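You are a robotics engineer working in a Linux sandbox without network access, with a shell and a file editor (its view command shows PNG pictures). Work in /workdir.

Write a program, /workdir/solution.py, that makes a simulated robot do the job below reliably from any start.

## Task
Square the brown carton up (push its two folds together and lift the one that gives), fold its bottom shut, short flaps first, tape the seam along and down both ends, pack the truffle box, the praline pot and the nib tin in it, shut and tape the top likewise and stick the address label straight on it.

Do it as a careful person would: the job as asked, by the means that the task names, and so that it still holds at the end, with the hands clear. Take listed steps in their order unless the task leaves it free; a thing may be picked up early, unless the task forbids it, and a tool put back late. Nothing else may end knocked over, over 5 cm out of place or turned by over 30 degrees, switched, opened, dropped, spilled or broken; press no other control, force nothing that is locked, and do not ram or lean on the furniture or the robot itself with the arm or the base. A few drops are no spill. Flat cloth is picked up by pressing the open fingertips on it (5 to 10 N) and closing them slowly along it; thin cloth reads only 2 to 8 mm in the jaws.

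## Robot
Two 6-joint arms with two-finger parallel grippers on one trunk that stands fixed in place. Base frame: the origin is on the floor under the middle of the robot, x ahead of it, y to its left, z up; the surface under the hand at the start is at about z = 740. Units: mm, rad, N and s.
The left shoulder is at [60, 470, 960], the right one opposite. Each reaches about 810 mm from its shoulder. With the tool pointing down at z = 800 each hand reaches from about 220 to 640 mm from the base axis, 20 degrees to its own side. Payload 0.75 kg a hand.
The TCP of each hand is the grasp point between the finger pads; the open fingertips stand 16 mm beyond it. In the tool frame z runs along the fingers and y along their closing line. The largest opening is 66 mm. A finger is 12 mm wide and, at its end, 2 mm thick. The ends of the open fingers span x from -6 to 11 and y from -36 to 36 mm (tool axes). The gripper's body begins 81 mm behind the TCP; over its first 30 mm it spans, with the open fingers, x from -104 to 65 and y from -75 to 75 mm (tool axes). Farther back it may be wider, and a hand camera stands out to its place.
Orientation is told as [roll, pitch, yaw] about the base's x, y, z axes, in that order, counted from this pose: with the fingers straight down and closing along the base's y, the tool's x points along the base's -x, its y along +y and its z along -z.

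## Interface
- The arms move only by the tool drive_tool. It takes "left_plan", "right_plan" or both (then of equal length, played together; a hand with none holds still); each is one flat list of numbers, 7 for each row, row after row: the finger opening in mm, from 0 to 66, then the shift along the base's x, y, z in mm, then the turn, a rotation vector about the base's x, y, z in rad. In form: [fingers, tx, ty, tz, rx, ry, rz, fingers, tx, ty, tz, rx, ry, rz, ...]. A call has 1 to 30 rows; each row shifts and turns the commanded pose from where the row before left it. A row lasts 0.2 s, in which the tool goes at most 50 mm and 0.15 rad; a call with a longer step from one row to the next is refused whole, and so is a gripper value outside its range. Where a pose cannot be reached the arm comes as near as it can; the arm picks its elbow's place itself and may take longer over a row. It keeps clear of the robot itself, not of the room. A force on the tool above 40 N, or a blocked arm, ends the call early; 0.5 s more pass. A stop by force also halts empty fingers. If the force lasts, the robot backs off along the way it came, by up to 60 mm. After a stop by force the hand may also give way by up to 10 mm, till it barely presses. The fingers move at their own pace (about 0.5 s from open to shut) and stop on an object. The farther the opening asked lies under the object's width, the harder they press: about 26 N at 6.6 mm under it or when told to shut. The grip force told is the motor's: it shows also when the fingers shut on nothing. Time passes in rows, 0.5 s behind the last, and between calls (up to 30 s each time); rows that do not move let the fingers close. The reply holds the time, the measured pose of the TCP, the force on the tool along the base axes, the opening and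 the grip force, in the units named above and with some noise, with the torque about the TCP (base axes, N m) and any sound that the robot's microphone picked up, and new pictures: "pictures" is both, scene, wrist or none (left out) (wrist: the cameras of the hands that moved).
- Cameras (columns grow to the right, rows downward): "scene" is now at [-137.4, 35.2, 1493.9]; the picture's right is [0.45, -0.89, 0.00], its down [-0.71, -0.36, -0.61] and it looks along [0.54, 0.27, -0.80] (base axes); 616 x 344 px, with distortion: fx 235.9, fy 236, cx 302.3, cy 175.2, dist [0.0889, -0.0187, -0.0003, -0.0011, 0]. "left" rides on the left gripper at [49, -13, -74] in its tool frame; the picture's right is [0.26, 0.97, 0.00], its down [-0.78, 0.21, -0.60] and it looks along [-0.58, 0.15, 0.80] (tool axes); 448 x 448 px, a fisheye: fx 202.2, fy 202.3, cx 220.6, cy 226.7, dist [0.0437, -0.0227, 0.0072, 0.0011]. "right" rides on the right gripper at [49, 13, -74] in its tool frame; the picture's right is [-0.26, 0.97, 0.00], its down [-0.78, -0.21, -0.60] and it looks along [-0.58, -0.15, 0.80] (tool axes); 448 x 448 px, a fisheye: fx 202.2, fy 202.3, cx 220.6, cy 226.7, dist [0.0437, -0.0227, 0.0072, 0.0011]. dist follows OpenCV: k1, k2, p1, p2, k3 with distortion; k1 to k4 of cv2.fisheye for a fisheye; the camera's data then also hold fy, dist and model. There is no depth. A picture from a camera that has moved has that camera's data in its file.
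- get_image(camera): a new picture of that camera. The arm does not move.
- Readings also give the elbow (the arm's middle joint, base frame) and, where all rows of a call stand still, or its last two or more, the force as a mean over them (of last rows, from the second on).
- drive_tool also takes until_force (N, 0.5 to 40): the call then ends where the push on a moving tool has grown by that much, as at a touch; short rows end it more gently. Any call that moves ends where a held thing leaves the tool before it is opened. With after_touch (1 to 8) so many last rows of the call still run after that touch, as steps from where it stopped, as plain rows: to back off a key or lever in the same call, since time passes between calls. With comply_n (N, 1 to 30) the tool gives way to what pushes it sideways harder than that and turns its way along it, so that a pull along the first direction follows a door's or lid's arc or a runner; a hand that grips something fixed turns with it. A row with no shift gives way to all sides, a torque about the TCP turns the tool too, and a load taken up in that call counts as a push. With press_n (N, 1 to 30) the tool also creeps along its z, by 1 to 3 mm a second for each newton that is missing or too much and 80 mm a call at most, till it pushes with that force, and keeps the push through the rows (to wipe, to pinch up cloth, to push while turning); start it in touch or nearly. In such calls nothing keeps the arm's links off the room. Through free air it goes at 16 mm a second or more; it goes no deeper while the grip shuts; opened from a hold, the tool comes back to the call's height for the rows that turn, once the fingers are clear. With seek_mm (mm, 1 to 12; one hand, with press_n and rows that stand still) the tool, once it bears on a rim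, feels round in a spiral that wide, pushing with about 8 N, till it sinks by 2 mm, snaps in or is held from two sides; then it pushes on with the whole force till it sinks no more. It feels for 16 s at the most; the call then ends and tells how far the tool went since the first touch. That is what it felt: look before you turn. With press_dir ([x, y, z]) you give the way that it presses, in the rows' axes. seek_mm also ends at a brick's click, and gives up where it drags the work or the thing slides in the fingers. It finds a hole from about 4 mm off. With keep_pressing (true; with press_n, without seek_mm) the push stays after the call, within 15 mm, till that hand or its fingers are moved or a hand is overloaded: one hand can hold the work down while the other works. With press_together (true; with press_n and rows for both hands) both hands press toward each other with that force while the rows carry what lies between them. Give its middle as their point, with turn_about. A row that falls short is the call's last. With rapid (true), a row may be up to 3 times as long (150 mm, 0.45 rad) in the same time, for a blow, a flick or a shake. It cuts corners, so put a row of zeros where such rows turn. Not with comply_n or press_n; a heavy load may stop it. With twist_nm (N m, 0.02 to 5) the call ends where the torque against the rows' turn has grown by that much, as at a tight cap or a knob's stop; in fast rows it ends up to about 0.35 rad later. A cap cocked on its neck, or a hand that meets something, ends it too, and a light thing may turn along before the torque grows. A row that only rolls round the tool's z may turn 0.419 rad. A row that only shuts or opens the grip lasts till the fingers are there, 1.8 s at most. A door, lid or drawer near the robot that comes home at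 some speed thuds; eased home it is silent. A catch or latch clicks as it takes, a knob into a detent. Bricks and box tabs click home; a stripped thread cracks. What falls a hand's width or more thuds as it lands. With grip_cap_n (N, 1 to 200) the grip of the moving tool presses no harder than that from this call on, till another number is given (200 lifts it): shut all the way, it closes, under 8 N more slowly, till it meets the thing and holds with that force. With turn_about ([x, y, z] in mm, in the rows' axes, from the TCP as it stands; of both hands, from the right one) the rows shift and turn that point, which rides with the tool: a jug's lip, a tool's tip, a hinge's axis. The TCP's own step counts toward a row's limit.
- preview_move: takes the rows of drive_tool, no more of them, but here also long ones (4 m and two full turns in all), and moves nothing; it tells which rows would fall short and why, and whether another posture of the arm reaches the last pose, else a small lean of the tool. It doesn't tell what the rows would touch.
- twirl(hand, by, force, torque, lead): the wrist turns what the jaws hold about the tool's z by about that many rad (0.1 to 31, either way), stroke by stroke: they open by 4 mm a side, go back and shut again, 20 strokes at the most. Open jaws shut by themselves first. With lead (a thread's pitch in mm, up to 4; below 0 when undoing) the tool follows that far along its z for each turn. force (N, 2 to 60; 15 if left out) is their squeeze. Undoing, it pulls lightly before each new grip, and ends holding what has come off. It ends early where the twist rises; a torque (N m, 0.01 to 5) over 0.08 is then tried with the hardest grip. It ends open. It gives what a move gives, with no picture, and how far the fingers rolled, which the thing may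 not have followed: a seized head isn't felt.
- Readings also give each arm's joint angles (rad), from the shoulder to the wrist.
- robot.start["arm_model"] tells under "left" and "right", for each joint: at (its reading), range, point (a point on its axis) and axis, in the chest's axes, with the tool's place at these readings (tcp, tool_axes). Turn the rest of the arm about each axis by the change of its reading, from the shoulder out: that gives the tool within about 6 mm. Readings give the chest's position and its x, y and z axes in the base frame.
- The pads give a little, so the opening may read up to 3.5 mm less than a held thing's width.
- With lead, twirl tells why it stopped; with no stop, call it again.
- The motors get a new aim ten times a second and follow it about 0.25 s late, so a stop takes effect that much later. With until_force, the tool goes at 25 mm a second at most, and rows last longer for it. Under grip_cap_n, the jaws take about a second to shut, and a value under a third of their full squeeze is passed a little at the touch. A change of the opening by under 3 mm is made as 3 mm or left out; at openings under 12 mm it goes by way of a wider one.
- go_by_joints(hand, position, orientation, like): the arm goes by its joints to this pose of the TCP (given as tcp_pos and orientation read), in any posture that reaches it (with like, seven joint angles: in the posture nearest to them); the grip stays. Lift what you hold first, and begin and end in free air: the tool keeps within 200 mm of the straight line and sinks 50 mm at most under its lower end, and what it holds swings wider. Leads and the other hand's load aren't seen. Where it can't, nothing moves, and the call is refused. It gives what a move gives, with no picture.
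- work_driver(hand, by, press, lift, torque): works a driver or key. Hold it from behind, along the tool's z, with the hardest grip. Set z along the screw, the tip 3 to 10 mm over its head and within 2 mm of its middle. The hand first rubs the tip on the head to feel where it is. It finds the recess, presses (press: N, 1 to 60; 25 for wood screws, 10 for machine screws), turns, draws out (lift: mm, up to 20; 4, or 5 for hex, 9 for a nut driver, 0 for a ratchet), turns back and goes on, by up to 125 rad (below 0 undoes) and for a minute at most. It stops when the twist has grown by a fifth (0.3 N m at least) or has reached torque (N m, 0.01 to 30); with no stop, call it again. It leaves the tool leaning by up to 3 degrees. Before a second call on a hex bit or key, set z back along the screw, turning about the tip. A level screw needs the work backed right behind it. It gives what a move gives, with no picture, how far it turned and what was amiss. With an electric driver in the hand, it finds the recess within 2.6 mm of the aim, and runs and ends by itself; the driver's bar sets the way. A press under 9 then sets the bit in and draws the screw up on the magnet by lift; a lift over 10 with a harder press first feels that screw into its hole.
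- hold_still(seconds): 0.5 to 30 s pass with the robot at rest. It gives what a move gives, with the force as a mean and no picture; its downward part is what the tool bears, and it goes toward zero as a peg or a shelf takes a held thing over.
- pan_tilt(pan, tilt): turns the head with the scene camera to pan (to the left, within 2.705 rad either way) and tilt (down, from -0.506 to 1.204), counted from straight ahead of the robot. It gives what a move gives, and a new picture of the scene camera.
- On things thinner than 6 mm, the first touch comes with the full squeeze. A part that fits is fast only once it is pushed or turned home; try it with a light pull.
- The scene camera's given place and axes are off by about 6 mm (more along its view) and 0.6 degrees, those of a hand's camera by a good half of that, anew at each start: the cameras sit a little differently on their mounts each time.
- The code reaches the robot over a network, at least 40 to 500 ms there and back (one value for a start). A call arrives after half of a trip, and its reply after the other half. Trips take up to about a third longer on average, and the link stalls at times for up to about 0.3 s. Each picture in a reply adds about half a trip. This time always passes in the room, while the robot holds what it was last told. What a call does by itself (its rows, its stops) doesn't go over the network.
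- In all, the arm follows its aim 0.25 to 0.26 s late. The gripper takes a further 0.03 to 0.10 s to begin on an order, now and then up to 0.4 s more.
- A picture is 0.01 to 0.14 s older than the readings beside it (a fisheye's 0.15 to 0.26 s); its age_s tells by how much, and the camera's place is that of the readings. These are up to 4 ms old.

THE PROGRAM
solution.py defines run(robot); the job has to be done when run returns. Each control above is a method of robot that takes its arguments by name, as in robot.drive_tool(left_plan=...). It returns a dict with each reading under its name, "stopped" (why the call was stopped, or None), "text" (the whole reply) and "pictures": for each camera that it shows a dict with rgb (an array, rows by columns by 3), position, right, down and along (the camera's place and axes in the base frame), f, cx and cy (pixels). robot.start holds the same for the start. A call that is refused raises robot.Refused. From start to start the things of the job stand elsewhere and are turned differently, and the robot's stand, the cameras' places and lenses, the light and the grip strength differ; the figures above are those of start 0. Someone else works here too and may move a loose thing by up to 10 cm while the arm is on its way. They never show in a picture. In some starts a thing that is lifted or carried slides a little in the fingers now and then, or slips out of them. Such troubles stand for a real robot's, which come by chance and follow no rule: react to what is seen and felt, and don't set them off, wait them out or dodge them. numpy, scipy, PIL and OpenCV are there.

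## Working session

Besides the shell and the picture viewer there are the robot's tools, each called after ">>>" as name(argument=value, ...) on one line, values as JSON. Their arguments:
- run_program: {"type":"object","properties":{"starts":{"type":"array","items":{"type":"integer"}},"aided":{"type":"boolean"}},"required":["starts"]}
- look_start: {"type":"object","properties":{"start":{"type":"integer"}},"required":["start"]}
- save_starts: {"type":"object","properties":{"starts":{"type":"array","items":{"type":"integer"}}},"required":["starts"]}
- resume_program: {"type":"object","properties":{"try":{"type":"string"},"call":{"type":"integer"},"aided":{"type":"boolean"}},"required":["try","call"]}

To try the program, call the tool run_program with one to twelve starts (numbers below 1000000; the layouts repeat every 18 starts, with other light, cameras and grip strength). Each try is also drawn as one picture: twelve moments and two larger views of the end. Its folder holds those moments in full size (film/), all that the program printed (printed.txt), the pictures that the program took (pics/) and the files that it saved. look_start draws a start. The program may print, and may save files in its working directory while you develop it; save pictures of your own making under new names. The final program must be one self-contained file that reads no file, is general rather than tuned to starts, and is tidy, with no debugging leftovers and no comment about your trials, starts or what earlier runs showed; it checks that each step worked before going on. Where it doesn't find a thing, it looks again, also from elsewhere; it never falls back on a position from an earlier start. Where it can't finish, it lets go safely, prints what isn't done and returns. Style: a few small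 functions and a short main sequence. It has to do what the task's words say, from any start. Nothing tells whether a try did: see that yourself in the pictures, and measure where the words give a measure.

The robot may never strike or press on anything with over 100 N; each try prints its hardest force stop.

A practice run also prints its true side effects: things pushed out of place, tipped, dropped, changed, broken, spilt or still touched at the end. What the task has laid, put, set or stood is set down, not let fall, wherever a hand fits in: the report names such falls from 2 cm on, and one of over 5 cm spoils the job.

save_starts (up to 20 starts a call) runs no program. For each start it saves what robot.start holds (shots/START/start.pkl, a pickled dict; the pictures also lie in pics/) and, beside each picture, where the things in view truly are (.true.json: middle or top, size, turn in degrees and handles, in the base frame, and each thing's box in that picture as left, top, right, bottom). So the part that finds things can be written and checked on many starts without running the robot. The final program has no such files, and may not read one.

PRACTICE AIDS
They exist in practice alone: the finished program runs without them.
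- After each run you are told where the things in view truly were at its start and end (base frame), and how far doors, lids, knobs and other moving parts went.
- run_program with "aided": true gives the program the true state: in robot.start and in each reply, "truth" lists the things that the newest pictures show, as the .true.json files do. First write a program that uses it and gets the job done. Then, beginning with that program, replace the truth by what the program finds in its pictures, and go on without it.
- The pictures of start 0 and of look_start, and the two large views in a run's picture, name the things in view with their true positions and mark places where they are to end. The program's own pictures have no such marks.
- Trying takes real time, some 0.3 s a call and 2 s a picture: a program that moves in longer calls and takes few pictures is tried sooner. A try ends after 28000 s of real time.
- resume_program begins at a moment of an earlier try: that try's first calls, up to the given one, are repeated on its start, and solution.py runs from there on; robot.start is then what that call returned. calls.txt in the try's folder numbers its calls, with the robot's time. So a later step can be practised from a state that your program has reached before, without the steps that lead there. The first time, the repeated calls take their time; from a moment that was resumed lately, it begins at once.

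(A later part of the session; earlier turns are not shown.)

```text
truly, at the end (base frame, mm): brown carton middle [316.0, -194.0, 864.0], turned -57.0 degrees; truffle box middle [485.0, 156.0, 757.0], turned 97.0 degrees; brown carton inside top [380.0, -152.0, 906.0], turned -57.0 degrees; praline pot middle [336.0, 164.0, 773.0], turned -71.0 degrees; nib tin middle [350.0, 289.0, 776.0], turned 134.0 degrees; address label middle [565.0, 150.0, 815.0], turned -90.0 degrees; red tape gun middle [283.0, 14.0, 1091.0], turned -56.0 degrees; brown carton left bottom flap middle [340.0, -93.0, 908.0], turned to 90.0 degrees (shut 90.0, open 0.0); brown carton left wall middle [320.0, -60.0, 864.0], turned to 87.9 degrees (shut 90.0, open 0.0); brown carton back bottom flap middle [415.0, -135.0, 912.0], turned to 90.3 degrees (shut 90.0, open 0.0); brown carton front bottom flap middle [348.0, -173.0, 912.0], turned to 90.3 degrees (shut 90.0, open 0.0); brown carton back wall middle [447.0, -114.0, 864.0], turned to 92.1 degrees (shut 90.0, open 0.0); brown carton left top flap middle [320.0, -60.0, 782.0], turned to -0.0 degrees (shut 90.0, open 0.0); brown carton back top flap middle [446.0, -114.0, 778.0], turned to 1.3 degrees (shut 90.0, open 0.0); brown carton front top flap middle [316.0, -193.0, 778.0], turned to 1.3 degrees (shut 90.0, open 0.0)
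truly, parts that move: brown carton left bottom flap turns from 90 (shut) to 0 (open) degrees: 0 at the start, 0 to 145.2 on the way, 90 at the end; brown carton front bottom flap turns from 90 (shut) to 0 (open) degrees: 0 at the start, -0.5 to 90.3 on the way, 90.3 at the end; brown carton left wall turns from 90 (shut) to 0 (open) degrees: 2 at the start, 2 to 135 on the way, 87.9 at the end; brown carton back bottom flap turns from 90 (shut) to 0 (open) degrees: 0 at the start, -1 to 90.3 on the way, 90.3 at the end; brown carton back wall turns from 90 (shut) to 0 (open) degrees: 178 at the start, 45 to 178 on the way, 92.1 at the end; brown carton left top flap turns from 90 (shut) to 0 (open) degrees: 0 at the start, 0 to 0 on the way, -0 at the end; brown carton front top flap turns from 90 (shut) to 0 (open) degrees: 0 at the start, -0.4 to 3.9 on the way, 1.3 at the end; brown carton back top flap turns from 90 (shut) to 0 (open) degrees: 0 at the start, -1.3 to 1.7 on the way, 1.3 at the end
Trouble with taping the bottom: a pose is out of reach.
Not done: taping the bottom, laying the tape gun aside, turning the carton over, packing the truffle box, packing the praline pot, packing the nib tin, folding the top, taping the top, sticking the label on, putting the tape gun back.

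start 124: the program ran to its end; ended at 1378 s after 662 calls; force stops 0; side effects: none; picture: runs/100_start124/film.png
truly, at the start (base frame, mm): truffle box middle [491.0, 250.0, 757.0], turned -16.0 degrees; brown carton inside top [438.0, -55.0, 818.0], turned -90.0 degrees; praline pot middle [433.0, 100.0, 773.0], turned 143.0 degrees; nib tin middle [419.0, 339.0, 776.0], turned 61.0 degrees; address label middle [615.0, 200.0, 815.0], turned -90.0 degrees; brown carton front bottom flap middle [394.0, -55.0, 742.0], turned to 0.0 degrees (shut 90.0, open 0.0); brown carton left bottom flap middle [398.0, -20.0, 748.0], turned to 0.0 degrees (shut 90.0, open 0.0); brown carton back bottom flap middle [394.0, -205.0, 751.0], turned to 0.0 degrees (shut 90.0, open 0.0); brown carton left wall middle [480.0, -20.0, 748.0], turned to 2.0 degrees (shut 90.0, open 0.0); brown carton back wall middle [480.0, -205.0, 751.0], turned to 178.0 degrees (shut 90.0, open 0.0); brown carton left top flap middle [562.0, -20.0, 748.0], turned to 0.0 degrees (shut 90.0, open 0.0); brown carton front top flap middle [566.0, -55.0, 742.0], turned to 0.0 degrees (shut 90.0, open 0.0); brown carton back top flap middle [566.0, -205.0, 751.0], turned to 0.0 degrees (shut 90.0, open 0.0); label feeder middle [641.0, 200.0, 777.0], turned -90.0 degrees
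truly, at the end (base frame, mm): brown carton middle [463.0, -117.0, 790.0], turned -55.0 degrees; address label middle [425.0, -148.0, 840.0], turned -146.0 degrees; brown carton right top flap middle [443.0, -224.0, 834.0], turned to 89.9 degrees (shut 90.0, open 0.0); brown carton back top flap middle [371.0, -187.0, 838.0], turned to 90.2 degrees (shut 90.0, open 0.0); brown carton back wall middle [340.0, -209.0, 790.0], turned to 91.8 degrees (shut 90.0, open 0.0); brown carton right wall middle [466.0, -254.0, 790.0], turned to 88.2 degrees (shut 90.0, open 0.0); red tape gun middle [504.0, -465.0, 769.0], turned 11.0 degrees; brown carton front top flap middle [432.0, -139.0, 838.0], turned to 90.2 degrees (shut 90.0, open 0.0); brown carton left top flap middle [360.0, -102.0, 834.0], turned to 89.9 degrees (shut 90.0, open 0.0)
truly, parts that move: brown carton front bottom flap turns from 90 (shut) to 0 (open) degrees: 0 at the start, 0 to 90.3 on the way, 90 at the end; brown carton left bottom flap turns from 90 (shut) to 0 (open) degrees: 0 at the start, 0 to 147.7 on the way, 89.7 at the end; brown carton back bottom flap turns from 90 (shut) to 0 (open) degrees: 0 at the start, 0 to 90.3 on the way, 90 at the end; brown carton left wall turns from 90 (shut) to 0 (open) degrees: 2 at the start, 2 to 135 on the way, 88.2 at the end; brown carton back wall turns from 90 (shut) to 0 (open) degrees: 178 at the start, 45 to 178 on the way, 91.8 at the end; brown carton left top flap turns from 90 (shut) to 0 (open) degrees: 0 at the start, 0 to 99.9 on the way, 89.9 at the end; brown carton front top flap turns from 90 (shut) to 0 (open) degrees: 0 at the start, -0.3 to 90.3 on the way, 90.2 at the end; brown carton back top flap turns from 90 (shut) to 0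 (open) degrees: 0 at the start, -1.4 to 90.4 on the way, 90.2 at the end

start 125: the program ran to its end; ended at 1549 s after 654 calls; force stops 0; side effects: none; picture: runs/100_start125/film.png
truly, at the start (base frame, mm): truffle box middle [383.0, 289.0, 757.0], turned -99.0 degrees; brown carton inside top [438.0, -55.0, 818.0], turned -90.0 degrees; praline pot middle [325.0, 136.0, 773.0], turned 30.0 degrees; nib tin middle [563.0, 90.0, 776.0], turned 97.0 degrees; address label middle [615.0, 200.0, 815.0], turned -90.0 degrees; brown carton left bottom flap middle [398.0, -20.0, 748.0], turned to 0.0 degrees (shut 90.0, open 0.0); brown carton front bottom flap middle [394.0, -55.0, 742.0], turned to 0.0 degrees (shut 90.0, open 0.0); brown carton back bottom flap middle [394.0, -205.0, 751.0], turned to 0.0 degrees (shut 90.0, open 0.0); brown carton left wall middle [480.0, -20.0, 748.0], turned to 2.0 degrees (shut 90.0, open 0.0); label feeder middle [641.0, 200.0, 777.0], turned -90.0 degrees; brown carton back wall middle [480.0, -205.0, 751.0], turned to 178.0 degrees (shut 90.0, open 0.0); brown carton left top flap middle [562.0, -20.0, 748.0], turned to 0.0 degrees (shut 90.0, open 0.0); brown carton back top flap middle [566.0, -205.0, 751.0], turned to 0.0 degrees (shut 90.0, open 0.0)
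truly, at the end (base frame, mm): brown carton middle [448.0, -114.0, 790.0], turned -54.0 degrees; address label middle [416.0, -142.0, 840.0], turned -144.0 degrees; brown carton right top flap middle [429.0, -221.0, 834.0], turned to 89.9 degrees (shut 90.0, open 0.0); brown carton back top flap middle [357.0, -185.0, 838.0], turned to 90.1 degrees (shut 90.0, open 0.0); brown carton back wall middle [326.0, -207.0, 790.0], turned to 92.0 degrees (shut 90.0, open 0.0); brown carton right wall middle [452.0, -251.0, 790.0], turned to 88.0 degrees (shut 90.0, open 0.0); red tape gun middle [504.0, -464.0, 769.0], turned 9.0 degrees; brown carton front top flap middle [417.0, -136.0, 838.0], turned to 90.2 degrees (shut 90.0, open 0.0); brown carton left top flap middle [345.0, -100.0, 834.0], turned to 89.9 degrees (shut 90.0, open 0.0)
truly, parts that move: brown carton left bottom flap turns from 90 (shut) to 0 (open) degrees: 0 at the start, 0 to 147 on the way, 89.7 at the end; brown carton front bottom flap turns from 90 (shut) to 0 (open) degrees: 0 at the start, 0 to 90.3 on the way, 90 at the end; brown carton back bottom flap turns from 90 (shut) to 0 (open) degrees: 0 at the start, 0 to 90.3 on the way, 90 at the end; brown carton left wall turns from 90 (shut) to 0 (open) degrees: 2 at the start, 2 to 135 on the way, 88 at the end; brown carton back wall turns from 90 (shut) to 0 (open) degrees: 178 at the start, 45 to 178 on the way, 92 at the end; brown carton left top flap turns from 90 (shut) to 0 (open) degrees: 0 at the start, -0.8 to 99.9 on the way, 89.9 at the end; brown carton back top flap turns from 90 (shut) to 0 (open) degrees: 0 at the start, 0 to 90.4 on the way, 90.1 at the end; brown carton front top flap turns from 90 (shut) to 0 (open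) degrees: 0 at the start, -0.2 to 90.3 on the way, 90.2 at the end

start 126: the program ran to its end; ended at 1491 s after 649 calls; force stops 0; side effects: none; picture: runs/100_start126/film.png
truly, at the start (base frame, mm): truffle box middle [578.0, 88.0, 757.0], turned 3.0 degrees; brown carton inside top [438.0, -55.0, 818.0], turned -90.0 degrees; praline pot middle [405.0, 134.0, 773.0], turned 6.0 degrees; nib tin middle [380.0, 346.0, 776.0], turned 5.0 degrees; address label middle [615.0, 200.0, 815.0], turned -90.0 degrees; brown carton left bottom flap middle [398.0, -20.0, 748.0], turned to 0.0 degrees (shut 90.0, open 0.0); brown carton front bottom flap middle [394.0, -55.0, 742.0], turned to 0.0 degrees (shut 90.0, open 0.0); brown carton back bottom flap middle [394.0, -205.0, 751.0], turned to 0.0 degrees (shut 90.0, open 0.0); brown carton left wall middle [480.0, -20.0, 748.0], turned to 2.0 degrees (shut 90.0, open 0.0); brown carton back wall middle [480.0, -205.0, 751.0], turned to 178.0 degrees (shut 90.0, open 0.0); brown carton left top flap middle [562.0, -20.0, 748.0], turned to 0.0 degrees (shut 90.0, open 0.0); brown carton front top flap middle [566.0, -55.0, 742.0], turned to 0.0 degrees (shut 90.0, open 0.0); brown carton back top flap middle [566.0, -205.0, 751.0], turned to 0.0 degrees (shut 90.0, open 0.0); label feeder middle [641.0, 200.0, 777.0], turned -90.0 degrees
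truly, at the end (base frame, mm): brown carton middle [452.0, -112.0, 790.0], turned -56.0 degrees; address label middle [418.0, -141.0, 840.0], turned -146.0 degrees; brown carton right top flap middle [430.0, -218.0, 834.0], turned to 89.9 degrees (shut 90.0, open 0.0); brown carton back top flap middle [359.0, -180.0, 838.0], turned to 90.1 degrees (shut 90.0, open 0.0); brown carton right wall middle [452.0, -250.0, 790.0], turned to 88.1 degrees (shut 90.0, open 0.0); brown carton back wall middle [327.0, -201.0, 790.0], turned to 91.9 degrees (shut 90.0, open 0.0); red tape gun middle [505.0, -464.0, 769.0], turned 11.0 degrees; brown carton front top flap middle [421.0, -133.0, 838.0], turned to 90.2 degrees (shut 90.0, open 0.0); brown carton left top flap middle [350.0, -95.0, 834.0], turned to 89.9 degrees (shut 90.0, open 0.0)
truly, parts that move: brown carton left bottom flap turns from 90 (shut) to 0 (open) degrees: 0 at the start, 0 to 147.2 on the way, 89.7 at the end; brown carton front bottom flap turns from 90 (shut) to 0 (open) degrees: 0 at the start, 0 to 90.3 on the way, 90 at the end; brown carton back bottom flap turns from 90 (shut) to 0 (open) degrees: 0 at the start, 0 to 90.3 on the way, 90 at the end; brown carton left wall turns from 90 (shut) to 0 (open) degrees: 2 at the start, 2 to 135 on the way, 88.1 at the end; brown carton back wall turns from 90 (shut) to 0 (open) degrees: 178 at the start, 45 to 178 on the way, 91.9 at the end; brown carton left top flap turns from 90 (shut) to 0 (open) degrees: 0 at the start, 0 to 99.9 on the way, 89.9 at the end; brown carton front top flap turns from 90 (shut) to 0 (open) degrees: 0 at the start, -0.5 to 90.3 on the way, 90.2 at the end; brown carton back top flap turns from 90 (shut) to 0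 (open) degrees: 0 at the start, -0.2 to 90.4 on the way, 90.1 at the end

start 127: the program ran to its end; ended at 1445 s after 699 calls; force stops 0; side effects: none; picture: runs/100_start127/film.png
truly, at the start (base frame, mm): truffle box middle [495.0, 131.0, 757.0], turned 169.0 degrees; brown carton inside top [438.0, -55.0, 818.0], turned -90.0 degrees; praline pot middle [369.0, 118.0, 773.0], turned -7.0 degrees; nib tin middle [342.0, 278.0, 776.0], turned -19.0 degrees; address label middle [615.0, 200.0, 815.0], turned -90.0 degrees; brown carton front bottom flap middle [394.0, -55.0, 742.0], turned to 0.0 degrees (shut 90.0, open 0.0); brown carton left bottom flap middle [398.0, -20.0, 748.0], turned to 0.0 degrees (shut 90.0, open 0.0); brown carton back bottom flap middle [394.0, -205.0, 751.0], turned to 0.0 degrees (shut 90.0, open 0.0); brown carton left wall middle [480.0, -20.0, 748.0], turned to 2.0 degrees (shut 90.0, open 0.0); brown carton back wall middle [480.0, -205.0, 751.0], turned to 178.0 degrees (shut 90.0, open 0.0); brown carton left top flap middle [562.0, -20.0, 748.0], turned to 0.0 degrees (shut 90.0, open 0.0); brown carton front top flap middle [566.0, -55.0, 742.0], turned to 0.0 degrees (shut 90.0, open 0.0); brown carton back top flap middle [566.0, -205.0, 751.0], turned to 0.0 degrees (shut 90.0, open 0.0)
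truly, at the end (base frame, mm): brown carton middle [454.0, -121.0, 790.0], turned -56.0 degrees; address label middle [419.0, -148.0, 840.0], turned -147.0 degrees; brown carton right top flap middle [432.0, -228.0, 834.0], turned to 89.9 degrees (shut 90.0, open 0.0); brown carton back top flap middle [362.0, -190.0, 838.0], turned to 90.2 degrees (shut 90.0, open 0.0); brown carton right wall middle [454.0, -259.0, 790.0], turned to 87.7 degrees (shut 90.0, open 0.0); brown carton back wall middle [330.0, -212.0, 790.0], turned to 92.3 degrees (shut 90.0, open 0.0); red tape gun middle [505.0, -465.0, 769.0], turned 10.0 degrees; brown carton front top flap middle [422.0, -143.0, 838.0], turned to 90.2 degrees (shut 90.0, open 0.0); brown carton left top flap middle [352.0, -105.0, 834.0], turned to 89.9 degrees (shut 90.0, open 0.0)
truly, parts that move: brown carton front bottom flap turns from 90 (shut) to 0 (open) degrees: 0 at the start, 0 to 90.3 on the way, 90 at the end; brown carton left bottom flap turns from 90 (shut) to 0 (open) degrees: 0 at the start, 0 to 147.1 on the way, 89.7 at the end; brown carton back bottom flap turns from 90 (shut) to 0 (open) degrees: 0 at the start, -0.1 to 90.3 on the way, 90 at the end; brown carton left wall turns from 90 (shut) to 0 (open) degrees: 2 at the start, 2 to 135 on the way, 87.7 at the end; brown carton back wall turns from 90 (shut) to 0 (open) degrees: 178 at the start, 45 to 178 on the way, 92.3 at the end; brown carton left top flap turns from 90 (shut) to 0 (open) degrees: 0 at the start, -1.2 to 99.8 on the way, 89.9 at the end; brown carton front top flap turns from 90 (shut) to 0 (open) degrees: 0 at the start, -0.3 to 90.3 on the way, 90.2 at the end; brown carton back top flap turns from 90 (shut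) to 0 (open) degrees: 0 at the start, -1.7 to 90.4 on the way, 90.2 at the end
Trouble with packing the truffle box: stopped in row 12 (right hand): the held thing left the tool; the commanded pose is now the measured one.

start 128: the program ran to its end; ended at 1382 s after 655 calls; force stops 0; side effects: none; picture: runs/100_start128/film.png
truly, at the start (base frame, mm): truffle box middle [585.0, 83.0, 757.0], turned -62.0 degrees; brown carton inside top [469.0, -113.0, 818.0], turned -89.0 degrees; praline pot middle [472.0, 274.0, 773.0], turned 31.0 degrees; nib tin middle [414.0, 148.0, 776.0], turned 168.0 degrees; address label middle [616.0, 263.0, 815.0], turned -122.0 degrees; brown carton left bottom flap middle [429.0, -79.0, 748.0], turned to 0.0 degrees (shut 90.0, open 0.0); brown carton front bottom flap middle [425.0, -114.0, 742.0], turned to 0.0 degrees (shut 90.0, open 0.0); brown carton back bottom flap middle [427.0, -264.0, 751.0], turned to 0.0 degrees (shut 90.0, open 0.0); brown carton left wall middle [511.0, -78.0, 748.0], turned to 2.0 degrees (shut 90.0, open 0.0); brown carton back wall middle [514.0, -263.0, 751.0], turned to 178.0 degrees (shut 90.0, open 0.0); brown carton left top flap middle [594.0, -77.0, 748.0], turned to 0.0 degrees (shut 90.0, open 0.0); brown carton front top flap middle [598.0, -112.0, 742.0], turned to 0.0 degrees (shut 90.0, open 0.0); label feeder middle [638.0, 249.0, 777.0], turned -122.0 degrees; brown carton back top flap middle [600.0, -262.0, 751.0], turned to 0.0 degrees (shut 90.0, open 0.0)
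truly, at the end (base frame, mm): brown carton middle [459.0, -114.0, 790.0], turned -56.0 degrees; address label middle [419.0, -134.0, 840.0], turned -146.0 degrees; brown carton right top flap middle [437.0, -220.0, 834.0], turned to 89.9 degrees (shut 90.0, open 0.0); brown carton back top flap middle [365.0, -182.0, 838.0], turned to 90.1 degrees (shut 90.0, open 0.0); brown carton right wall middle [459.0, -252.0, 790.0], turned to 88.5 degrees (shut 90.0, open 0.0); brown carton back wall middle [334.0, -203.0, 790.0], turned to 91.5 degrees (shut 90.0, open 0.0); brown carton front top flap middle [428.0, -135.0, 838.0], turned to 90.2 degrees (shut 90.0, open 0.0); red tape gun middle [558.0, -446.0, 769.0], turned 21.0 degrees; brown carton left top flap middle [356.0, -97.0, 834.0], turned to 89.9 degrees (shut 90.0, open 0.0)
truly, parts that move: brown carton left bottom flap turns from 90 (shut) to 0 (open) degrees: 0 at the start, 0 to 146.4 on the way, 89.7 at the end; brown carton front bottom flap turns from 90 (shut) to 0 (open) degrees: 0 at the start, 0 to 90.3 on the way, 90 at the end; brown carton back bottom flap turns from 90 (shut) to 0 (open) degrees: 0 at the start, 0 to 90.3 on the way, 90 at the end; brown carton left wall turns from 90 (shut) to 0 (open) degrees: 2 at the start, 2 to 135 on the way, 88.5 at the end; brown carton back wall turns from 90 (shut) to 0 (open) degrees: 178 at the start, 45 to 178 on the way, 91.5 at the end; brown carton left top flap turns from 90 (shut) to 0 (open) degrees: 0 at the start, 0 to 99.9 on the way, 89.9 at the end; brown carton front top flap turns from 90 (shut) to 0 (open) degrees: 0 at the start, -0.1 to 90.3 on the way, 90.2 at the end; brown carton back top flap turns from 90 (shut) to 0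 (open) degrees: 0 at the start, -1.1 to 90.6 on the way, 90.1 at the end

start 129: the program ran to its end; ended at 1546 s after 672 calls; force stops 0; side effects: none; picture: runs/100_start129/film.png
truly, at the start (base frame, mm): brown carton middle [437.0, -92.0, 742.0], turned -69.0 degrees; truffle box middle [464.0, 281.0, 757.0], turned 29.0 degrees; brown carton inside top [398.0, -107.0, 818.0], turned -69.0 degrees; praline pot middle [399.0, 171.0, 773.0], turned 175.0 degrees; nib tin middle [342.0, 308.0, 776.0], turned 168.0 degrees; address label middle [641.0, 169.0, 815.0], turned -61.0 degrees; brown carton front bottom flap middle [357.0, -123.0, 742.0], turned to 0.0 degrees (shut 90.0, open 0.0); brown carton left bottom flap middle [348.0, -89.0, 748.0], turned to 0.0 degrees (shut 90.0, open 0.0); brown carton left wall middle [425.0, -59.0, 748.0], turned to 2.0 degrees (shut 90.0, open 0.0); brown carton back bottom flap middle [411.0, -263.0, 751.0], turned to 0.0 degrees (shut 90.0, open 0.0); brown carton back wall middle [491.0, -232.0, 751.0], turned to 178.0 degrees (shut 90.0, open 0.0); brown carton left top flap middle [501.0, -30.0, 748.0], turned to 0.0 degrees (shut 90.0, open 0.0); brown carton front top flap middle [518.0, -61.0, 742.0], turned to 0.0 degrees (shut 90.0, open 0.0); brown carton back top flap middle [572.0, -201.0, 751.0], turned to 0.0 degrees (shut 90.0, open 0.0); label feeder middle [664.0, 182.0, 777.0], turned -61.0 degrees
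truly, at the end (base frame, mm): brown carton middle [457.0, -126.0, 790.0], turned -56.0 degrees; address label middle [419.0, -158.0, 840.0], turned -147.0 degrees; brown carton right top flap middle [434.0, -230.0, 834.0], turned to 89.9 degrees (shut 90.0, open 0.0); brown carton back top flap middle [361.0, -190.0, 838.0], turned to 90.1 degrees (shut 90.0, open 0.0); brown carton right wall middle [455.0, -262.0, 790.0], turned to 89.7 degrees (shut 90.0, open 0.0); brown carton back wall middle [329.0, -211.0, 790.0], turned to 90.3 degrees (shut 90.0, open 0.0); brown carton front top flap middle [425.0, -147.0, 838.0], turned to 90.2 degrees (shut 90.0, open 0.0); brown carton left top flap middle [353.0, -107.0, 834.0], turned to 89.9 degrees (shut 90.0, open 0.0); red tape gun middle [619.0, -478.0, 769.0], turned 20.0 degrees
truly, parts that move: brown carton front bottom flap turns from 90 (shut) to 0 (open) degrees: 0 at the start, 0 to 90.3 on the way, 90 at the end; brown carton left bottom flap turns from 90 (shut) to 0 (open) degrees: 0 at the start, 0 to 147 on the way, 89.7 at the end; brown carton left wall turns from 90 (shut) to 0 (open) degrees: 2 at the start, 2 to 135 on the way, 89.7 at the end; brown carton back bottom flap turns from 90 (shut) to 0 (open) degrees: 0 at the start, -0.7 to 90.3 on the way, 90 at the end; brown carton back wall turns from 90 (shut) to 0 (open) degrees: 178 at the start, 45 to 178 on the way, 90.3 at the end; brown carton left top flap turns from 90 (shut) to 0 (open) degrees: 0 at the start, 0 to 100 on the way, 89.9 at the end; brown carton front top flap turns from 90 (shut) to 0 (open) degrees: 0 at the start, -0.3 to 90.3 on the way, 90.2 at the end; brown carton back top flap turns from 90 (shut) to 0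 (open) degrees: 0 at the start, -1.2 to 91 on the way, 90.1 at the end

start 130: the program ran to its end; ended at 1462 s after 713 calls; force stops 1, the hardest at 69 N; side effects: none; picture: runs/100_start130/film.png
truly, at the start (base frame, mm): brown carton middle [368.0, -149.0, 742.0], turned -78.0 degrees; truffle box middle [473.0, 243.0, 757.0], turned -52.0 degrees; brown carton inside top [327.0, -158.0, 818.0], turned -78.0 degrees; praline pot middle [446.0, 106.0, 773.0], turned 103.0 degrees; nib tin middle [310.0, 284.0, 776.0], turned -172.0 degrees; address label middle [591.0, 36.0, 815.0], turned -64.0 degrees; brown carton back wall middle [400.0, -296.0, 751.0], turned to 178.0 degrees (shut 90.0, open 0.0); brown carton left wall middle [361.0, -115.0, 748.0], turned to 2.0 degrees (shut 90.0, open 0.0); brown carton front bottom flap middle [284.0, -167.0, 742.0], turned to 0.0 degrees (shut 90.0, open 0.0); brown carton left bottom flap middle [280.0, -132.0, 748.0], turned to 0.0 degrees (shut 90.0, open 0.0); brown carton back bottom flap middle [316.0, -314.0, 751.0], turned to 0.0 degrees (shut 90.0, open 0.0); brown carton front top flap middle [453.0, -131.0, 742.0], turned to 0.0 degrees (shut 90.0, open 0.0); brown carton left top flap middle [441.0, -97.0, 748.0], turned to 0.0 degrees (shut 90.0, open 0.0); brown carton back top flap middle [484.0, -277.0, 751.0], turned to 0.0 degrees (shut 90.0, open 0.0); red tape gun middle [495.0, -453.0, 769.0], turned 16.0 degrees; label feeder middle [615.0, 47.0, 777.0], turned -64.0 degrees
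truly, at the end (base frame, mm): brown carton middle [459.0, -101.0, 790.0], turned -45.0 degrees; address label middle [425.0, -133.0, 840.0], turned -135.0 degrees; brown carton back top flap middle [382.0, -186.0, 838.0], turned to 90.2 degrees (shut 90.0, open 0.0); brown carton right top flap middle [458.0, -210.0, 834.0], turned to 89.9 degrees (shut 90.0, open 0.0); brown carton back wall middle [355.0, -213.0, 790.0], turned to 92.4 degrees (shut 90.0, open 0.0); red tape gun middle [495.0, -451.0, 769.0], turned 16.0 degrees; brown carton right wall middle [486.0, -236.0, 790.0], turned to 87.6 degrees (shut 90.0, open 0.0); brown carton front top flap middle [432.0, -128.0, 838.0], turned to 90.2 degrees (shut 90.0, open 0.0); brown carton left top flap middle [356.0, -104.0, 834.0], turned to 89.9 degrees (shut 90.0, open 0.0)
truly, parts that move: brown carton back wall turns from 90 (shut) to 0 (open) degrees: 178 at the start, 45 to 178 on the way, 92.4 at the end; brown carton left wall turns from 90 (shut) to 0 (open) degrees: 2 at the start, 2 to 135 on the way, 87.6 at the end; brown carton front bottom flap turns from 90 (shut) to 0 (open) degrees: 0 at the start, -0.2 to 90.3 on the way, 90 at the end; brown carton left bottom flap turns from 90 (shut) to 0 (open) degrees: 0 at the start, 0 to 149 on the way, 89.7 at the end; brown carton back bottom flap turns from 90 (shut) to 0 (open) degrees: 0 at the start, -0.9 to 90.3 on the way, 90 at the end; brown carton front top flap turns from 90 (shut) to 0 (open) degrees: 0 at the start, -0.2 to 90.3 on the way, 90.2 at the end; brown carton left top flap turns from 90 (shut) to 0 (open) degrees: 0 at the start, -1.1 to 99.9 on the way, 89.9 at the end; brown carton back top flap turns from 90 (shut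) to 0 (open) degrees: 0 at the start, -0.5 to 90.4 on the way, 90.2 at the end
Trouble with packing the nib tin: stopped in row 10 (right hand): the held thing left the tool; the commanded pose is now the measured one.
Trouble with taping the top: the tape gun does not sit in the hand as it should.

start 131: the program ran to its end; ended at 1686 s after 697 calls; force stops 0; side effects: none; picture: runs/100_start131/film.png
truly, at the start (base frame, mm): truffle box middle [505.0, 219.0, 757.0], turned 112.0 degrees; brown carton inside top [465.0, -53.0, 818.0], turned -90.0 degrees; praline pot middle [396.0, 134.0, 773.0], turned 70.0 degrees; nib tin middle [405.0, 275.0, 776.0], turned -57.0 degrees; address label middle [680.0, 173.0, 815.0], turned -54.0 degrees; brown carton front bottom flap middle [421.0, -54.0, 742.0], turned to 0.0 degrees (shut 90.0, open 0.0); brown carton left bottom flap middle [425.0, -18.0, 748.0], turned to 0.0 degrees (shut 90.0, open 0.0); brown carton back bottom flap middle [422.0, -203.0, 751.0], turned to 0.0 degrees (shut 90.0, open 0.0); brown carton left wall middle [507.0, -18.0, 748.0], turned to 2.0 degrees (shut 90.0, open 0.0); brown carton back wall middle [508.0, -203.0, 751.0], turned to 178.0 degrees (shut 90.0, open 0.0); brown carton left top flap middle [589.0, -17.0, 748.0], turned to 0.0 degrees (shut 90.0, open 0.0); brown carton front top flap middle [594.0, -52.0, 742.0], turned to 0.0 degrees (shut 90.0, open 0.0); brown carton back top flap middle [594.0, -202.0, 751.0], turned to 0.0 degrees (shut 90.0, open 0.0); label feeder middle [701.0, 188.0, 777.0], turned -54.0 degrees
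truly, at the end (base frame, mm): address label middle [423.0, -147.0, 840.0], turned -147.0 degrees; tasting cup middle [360.0, 910.0, 759.0], turned -90.0 degrees; tasting cup middle [460.0, 910.0, 759.0], turned -90.0 degrees; name sign middle [570.0, 855.0, 778.0], turned -90.0 degrees; red tape gun middle [591.0, -377.0, 789.0], turned -157.0 degrees
truly, parts that move: brown carton front bottom flap turns from 90 (shut) to 0 (open) degrees: 0 at the start, 0 to 90.3 on the way, 90 at the end; brown carton left bottom flap turns from 90 (shut) to 0 (open) degrees: 0 at the start, 0 to 146.3 on the way, 89.7 at the end; brown carton back bottom flap turns from 90 (shut) to 0 (open) degrees: 0 at the start, 0 to 90.3 on the way, 90 at the end; brown carton left wall turns from 90 (shut) to 0 (open) degrees: 2 at the start, 2 to 135 on the way, 87.9 at the end; brown carton back wall turns from 90 (shut) to 0 (open) degrees: 178 at the start, 45 to 178 on the way, 92.1 at the end; brown carton left top flap turns from 90 (shut) to 0 (open) degrees: 0 at the start, 0 to 99.8 on the way, 89.9 at the end; brown carton front top flap turns from 90 (shut) to 0 (open) degrees: 0 at the start, 0 to 90.3 on the way, 90.2 at the end; brown carton back top flap turns from 90 (shut) to 0 (open) degrees: 0 at the start, -0.6 to 90.4 on the way, 90.1 at the end
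Trouble with taping the top: stopped in row 5 (right hand): the held thing left the tool; the commanded pose is now the measured one.
Trouble with putting the tape gun back: the tape gun is not to be seen as it should be.
Trouble with putting the tape gun back: the tape gun is not to be seen as it should be.
Trouble with putting the tape gun back: the tape gun is not to be seen as it should be.
Trouble with putting the tape gun back: the tape gun is not to be seen as it should be.
Not done: putting the tape gun back.
```

```bash
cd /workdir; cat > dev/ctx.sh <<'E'
#!/bin/bash
# ctx.sh run_dir pattern before after : log lines round the first match, without tracebacks
grep -v "^    [~a-zA-Z^]\|^  File\|^$\|^Traceback" /workdir/runs/$1/log.txt | grep -v "heard: rip" | grep -m${M:-1} -B${3:-6} -A${4:-6} -E "$2" | cut -c1-${W:-135}
E
chmod +x dev/ctx.sh; dev/ctx.sh 100_start122 "blocked" 22 8
```

```text
491 push_long_flaps<fold_top R[331,-144,877] e[-2,-1,-2] F[-10,-11,5] w0.0 
492 push_long_flaps<fold_top R[334,-141,868] e[-1,0,-3] F[-9,-8,5] w0.0 
493 push_long_flaps<fold_top R[334,-140,860] e[-2,0,-4] F[-10,-8,5] w0.0 
494 push_long_flaps<fold_top R[336,-139,856] e[-1,1,-1] F[-8,-8,5] w0.0 
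495 fold_top<go R[378,-183,854] e[-2,-1,-3] F[-9,-5,2] w0.0 
496 fold_top<go R[379,-185,845] e[-1,-4,-7] F[-3,-1,2] w0.0 
497 bear_down<fold_top R[376,-195,829] e[-3,-9,-16] F[-1,0,2] w0.0 
498 fold_top<go L[361,-51,862] e[4,0,1] F[4,-8,-2] w0.0 
499 fold_top<go L[322,-5,913] e[2,-1,2] F[3,-7,-4] w0.0 
500 travel<come_to L[463,-64,916] e[-1,3,2] F[-9,7,2] w0.0 
  501 fit s carton [434,-111,135,89] q 98 err [-8.2 -1.1  0.  -0.2] z790
502 travel<come_to L[489,-6,912] e[1,0,-2] F[-2,1,2] w0.0 
  503 fit s carton [434,-111,135,89] q 96 err [-7.9 -1.   0.3  0.2] z790
504 fold_top<go L[475,-19,911] e[-1,0,-3] F[9,-8,-3] w0.0 
505 push_long_flaps<fold_top L[459,-34,911] e[-8,-5,-3] F[6,-5,-4] w0.0 
506 push_long_flaps<fold_top L[459,-35,911] e[-2,-1,0] F[10,-3,0] w0.0 
507 push_long_flaps<fold_top L[459,-36,909] e[4,4,1] F[2,8,1] w0.0 
508 push_long_flaps<fold_top L[459,-38,907] e[10,8,3] F[4,7,5] w0.0 
509 push_long_flaps<fold_top L[461,-39,900] e[16,12,1] F[6,7,5] w0.0 
510 push_long_flaps<fold_top L[461,-40,895] e[21,15,2] F[6,9,6] w0.0 
511 push_long_flaps<fold_top L[462,-41,888] e[25,17,2] F[7,9,7] w0.0 
512 push_long_flaps<fold_top L[463,-42,878] e[29,19,-1] F[5,14,6] w0.0 
   >> stopped in row 3 (left hand): the arm was blocked; the commanded pose is now the measured one
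513 push_long_flaps<fold_top L[463,-43,877] e[31,21,5] F[0,2,2] w0.0 
<run_path>.Trouble: stopped in row 3 (left hand): the arm was blocked; the commanded pose is now the measured one
514 manages<stand_back R[377,-202,826] e[2,-2,1] F[-1,-1,1] w30.0 
515 travel<park R[323,-481,1073] e[3,-1,13] F[0,0,-3] w30.0 
516 manages<stand_back L[473,-36,880] e[2,-1,3] F[-1,2,-2] w30.0 
517 travel<park L[320,477,1081] e[0,-3,21] F[5,0,2] w30.0 
  518 fit s carton [433,-129,152,90] q 94 err [-8.4 -1.7  0.5  0.4] z790
  518 fit s carton [433,-129,152,90] q 86 err [-7.7 -1.8  0.3  0.3] z790
```

```bash
cd /workdir; dev/ctx.sh 100_start123 "out of reach" 14 26
```

```text
208 run_tape<tape_seam L[356,-117,967] e[-1,0,-6] F[5,-12,-1] w65.6 
209 hold_down<run_tape L[404,-63,958] e[-2,2,-4] F[-8,8,0] w0.0 
210 hold_down<run_tape L[407,-60,931] e[2,4,2] F[1,0,19] w0.0 
211 roll<run_tape R[372,-124,1113] e[-7,10,2] F[-1,-4,4] w21.8 
      held [100] slip [0,-3,1,-1,0,-3] roller [19,-2,13] vs truth [-8,-1,2]
213 roll<run_tape R[343,-83,1113] e[-8,9,2] F[-1,-4,6] w21.8 
      held [100] slip [0,-3,1,-1,0,-3] roller [70,-1,13] vs truth [-7,0,2]
215 roll<run_tape R[330,-62,1113] e[-7,8,2] F[0,-7,4] w21.8 
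      held [100] slip [0,-4,1,-1,0,-3] roller [95,1,13] vs truth [-7,0,2]
217 roll<run_tape R[319,-56,1117] e[-17,13,-14] F[-3,-7,-8] w21.8 
      held [100] slip [0,-4,1,-1,0,-3] roller [111,13,17] vs truth [-8,-1,1]
219 roll<run_tape R[267,52,1074] e[3,8,2] F[-1,-15,-7] w21.8 
220 roll<run_tape R[265,55,1073] e[4,7,2] F[-1,-14,-7] w21.8 
      held [100] slip [0,-4,2,-1,0,-3] roller [113,-1,26] vs truth [-6,1,4]
   >> right hand out of reach, approached as far as the arm can: row 3 (row 3: the arm is stretched; short by 3.0 mm and 0.0 rad)
222 roll<run_tape R[257,64,1066] e[3,5,15] F[0,-6,-4] w21.8 
<run_path>.Trouble: a pose is out of reach
223 manages<stand_back L[408,-61,931] e[0,0,1] F[1,-2,-1] w29.9 
224 travel<park L[318,480,1067] e[-2,0,7] F[6,0,2] w29.9 
   >> right hand out of reach, approached as far as the arm can: row 2 (row 2: the arm is stretched; short by 12.0 mm and 0.017 rad)
225 travel<set_down R[262,59,1088] e[-115,193,-116] F[1,21,-14] w21.8 
   >> right hand out of reach, approached as far as the arm can: row 1 (row 1: the arm is stretched; short by 13.0 mm and 0.017 rad)
   >> stopped in row 2 (right hand): the arm was blocked; the commanded pose is now the measured one
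226 travel<set_down R[263,58,1090] e[-98,211,-157] F[0,-5,-4] w21.8 
   >> right hand out of reach, approached as far as the arm can: row 4 (row 4: the arm is stretched; short by 29.0 mm and 0.052 rad)
   >> stopped in row 4 (right hand): the force on the tool passed its limit at 40 N (the readings are from after the stop); the command
227 travel<set_down R[267,56,1102] e[-80,221,-188] F[0,-7,-4] w21.8 
== end call 227 cpu 26
```

```bash
cd /workdir && ls fin runs 2>/dev/null | tail -30 && wc -l fin/*
```

```text
091_start69
092_start59
093_start110
093_start111
093_start112
093_start113
093_start114
093_start115
093_start116
093_start117
093_start118
093_start119
094_start113
095_start110
096_start115
097_start115
098_start115
099_start115
100_start120
100_start121
100_start122
100_start123
100_start124
100_start125
100_start126
100_start127
100_start128
100_start129
100_start130
100_start131
  163 fin/1_kin.py
  203 fin/2_shapes.py
  205 fin/3_vision.py
  301 fin/4_motion.py
  191 fin/5_setup.py
  338 fin/6_close.py
  120 fin/7_pack.py
   77 fin/8_label.py
   67 fin/9_main.py
 1665 total
```

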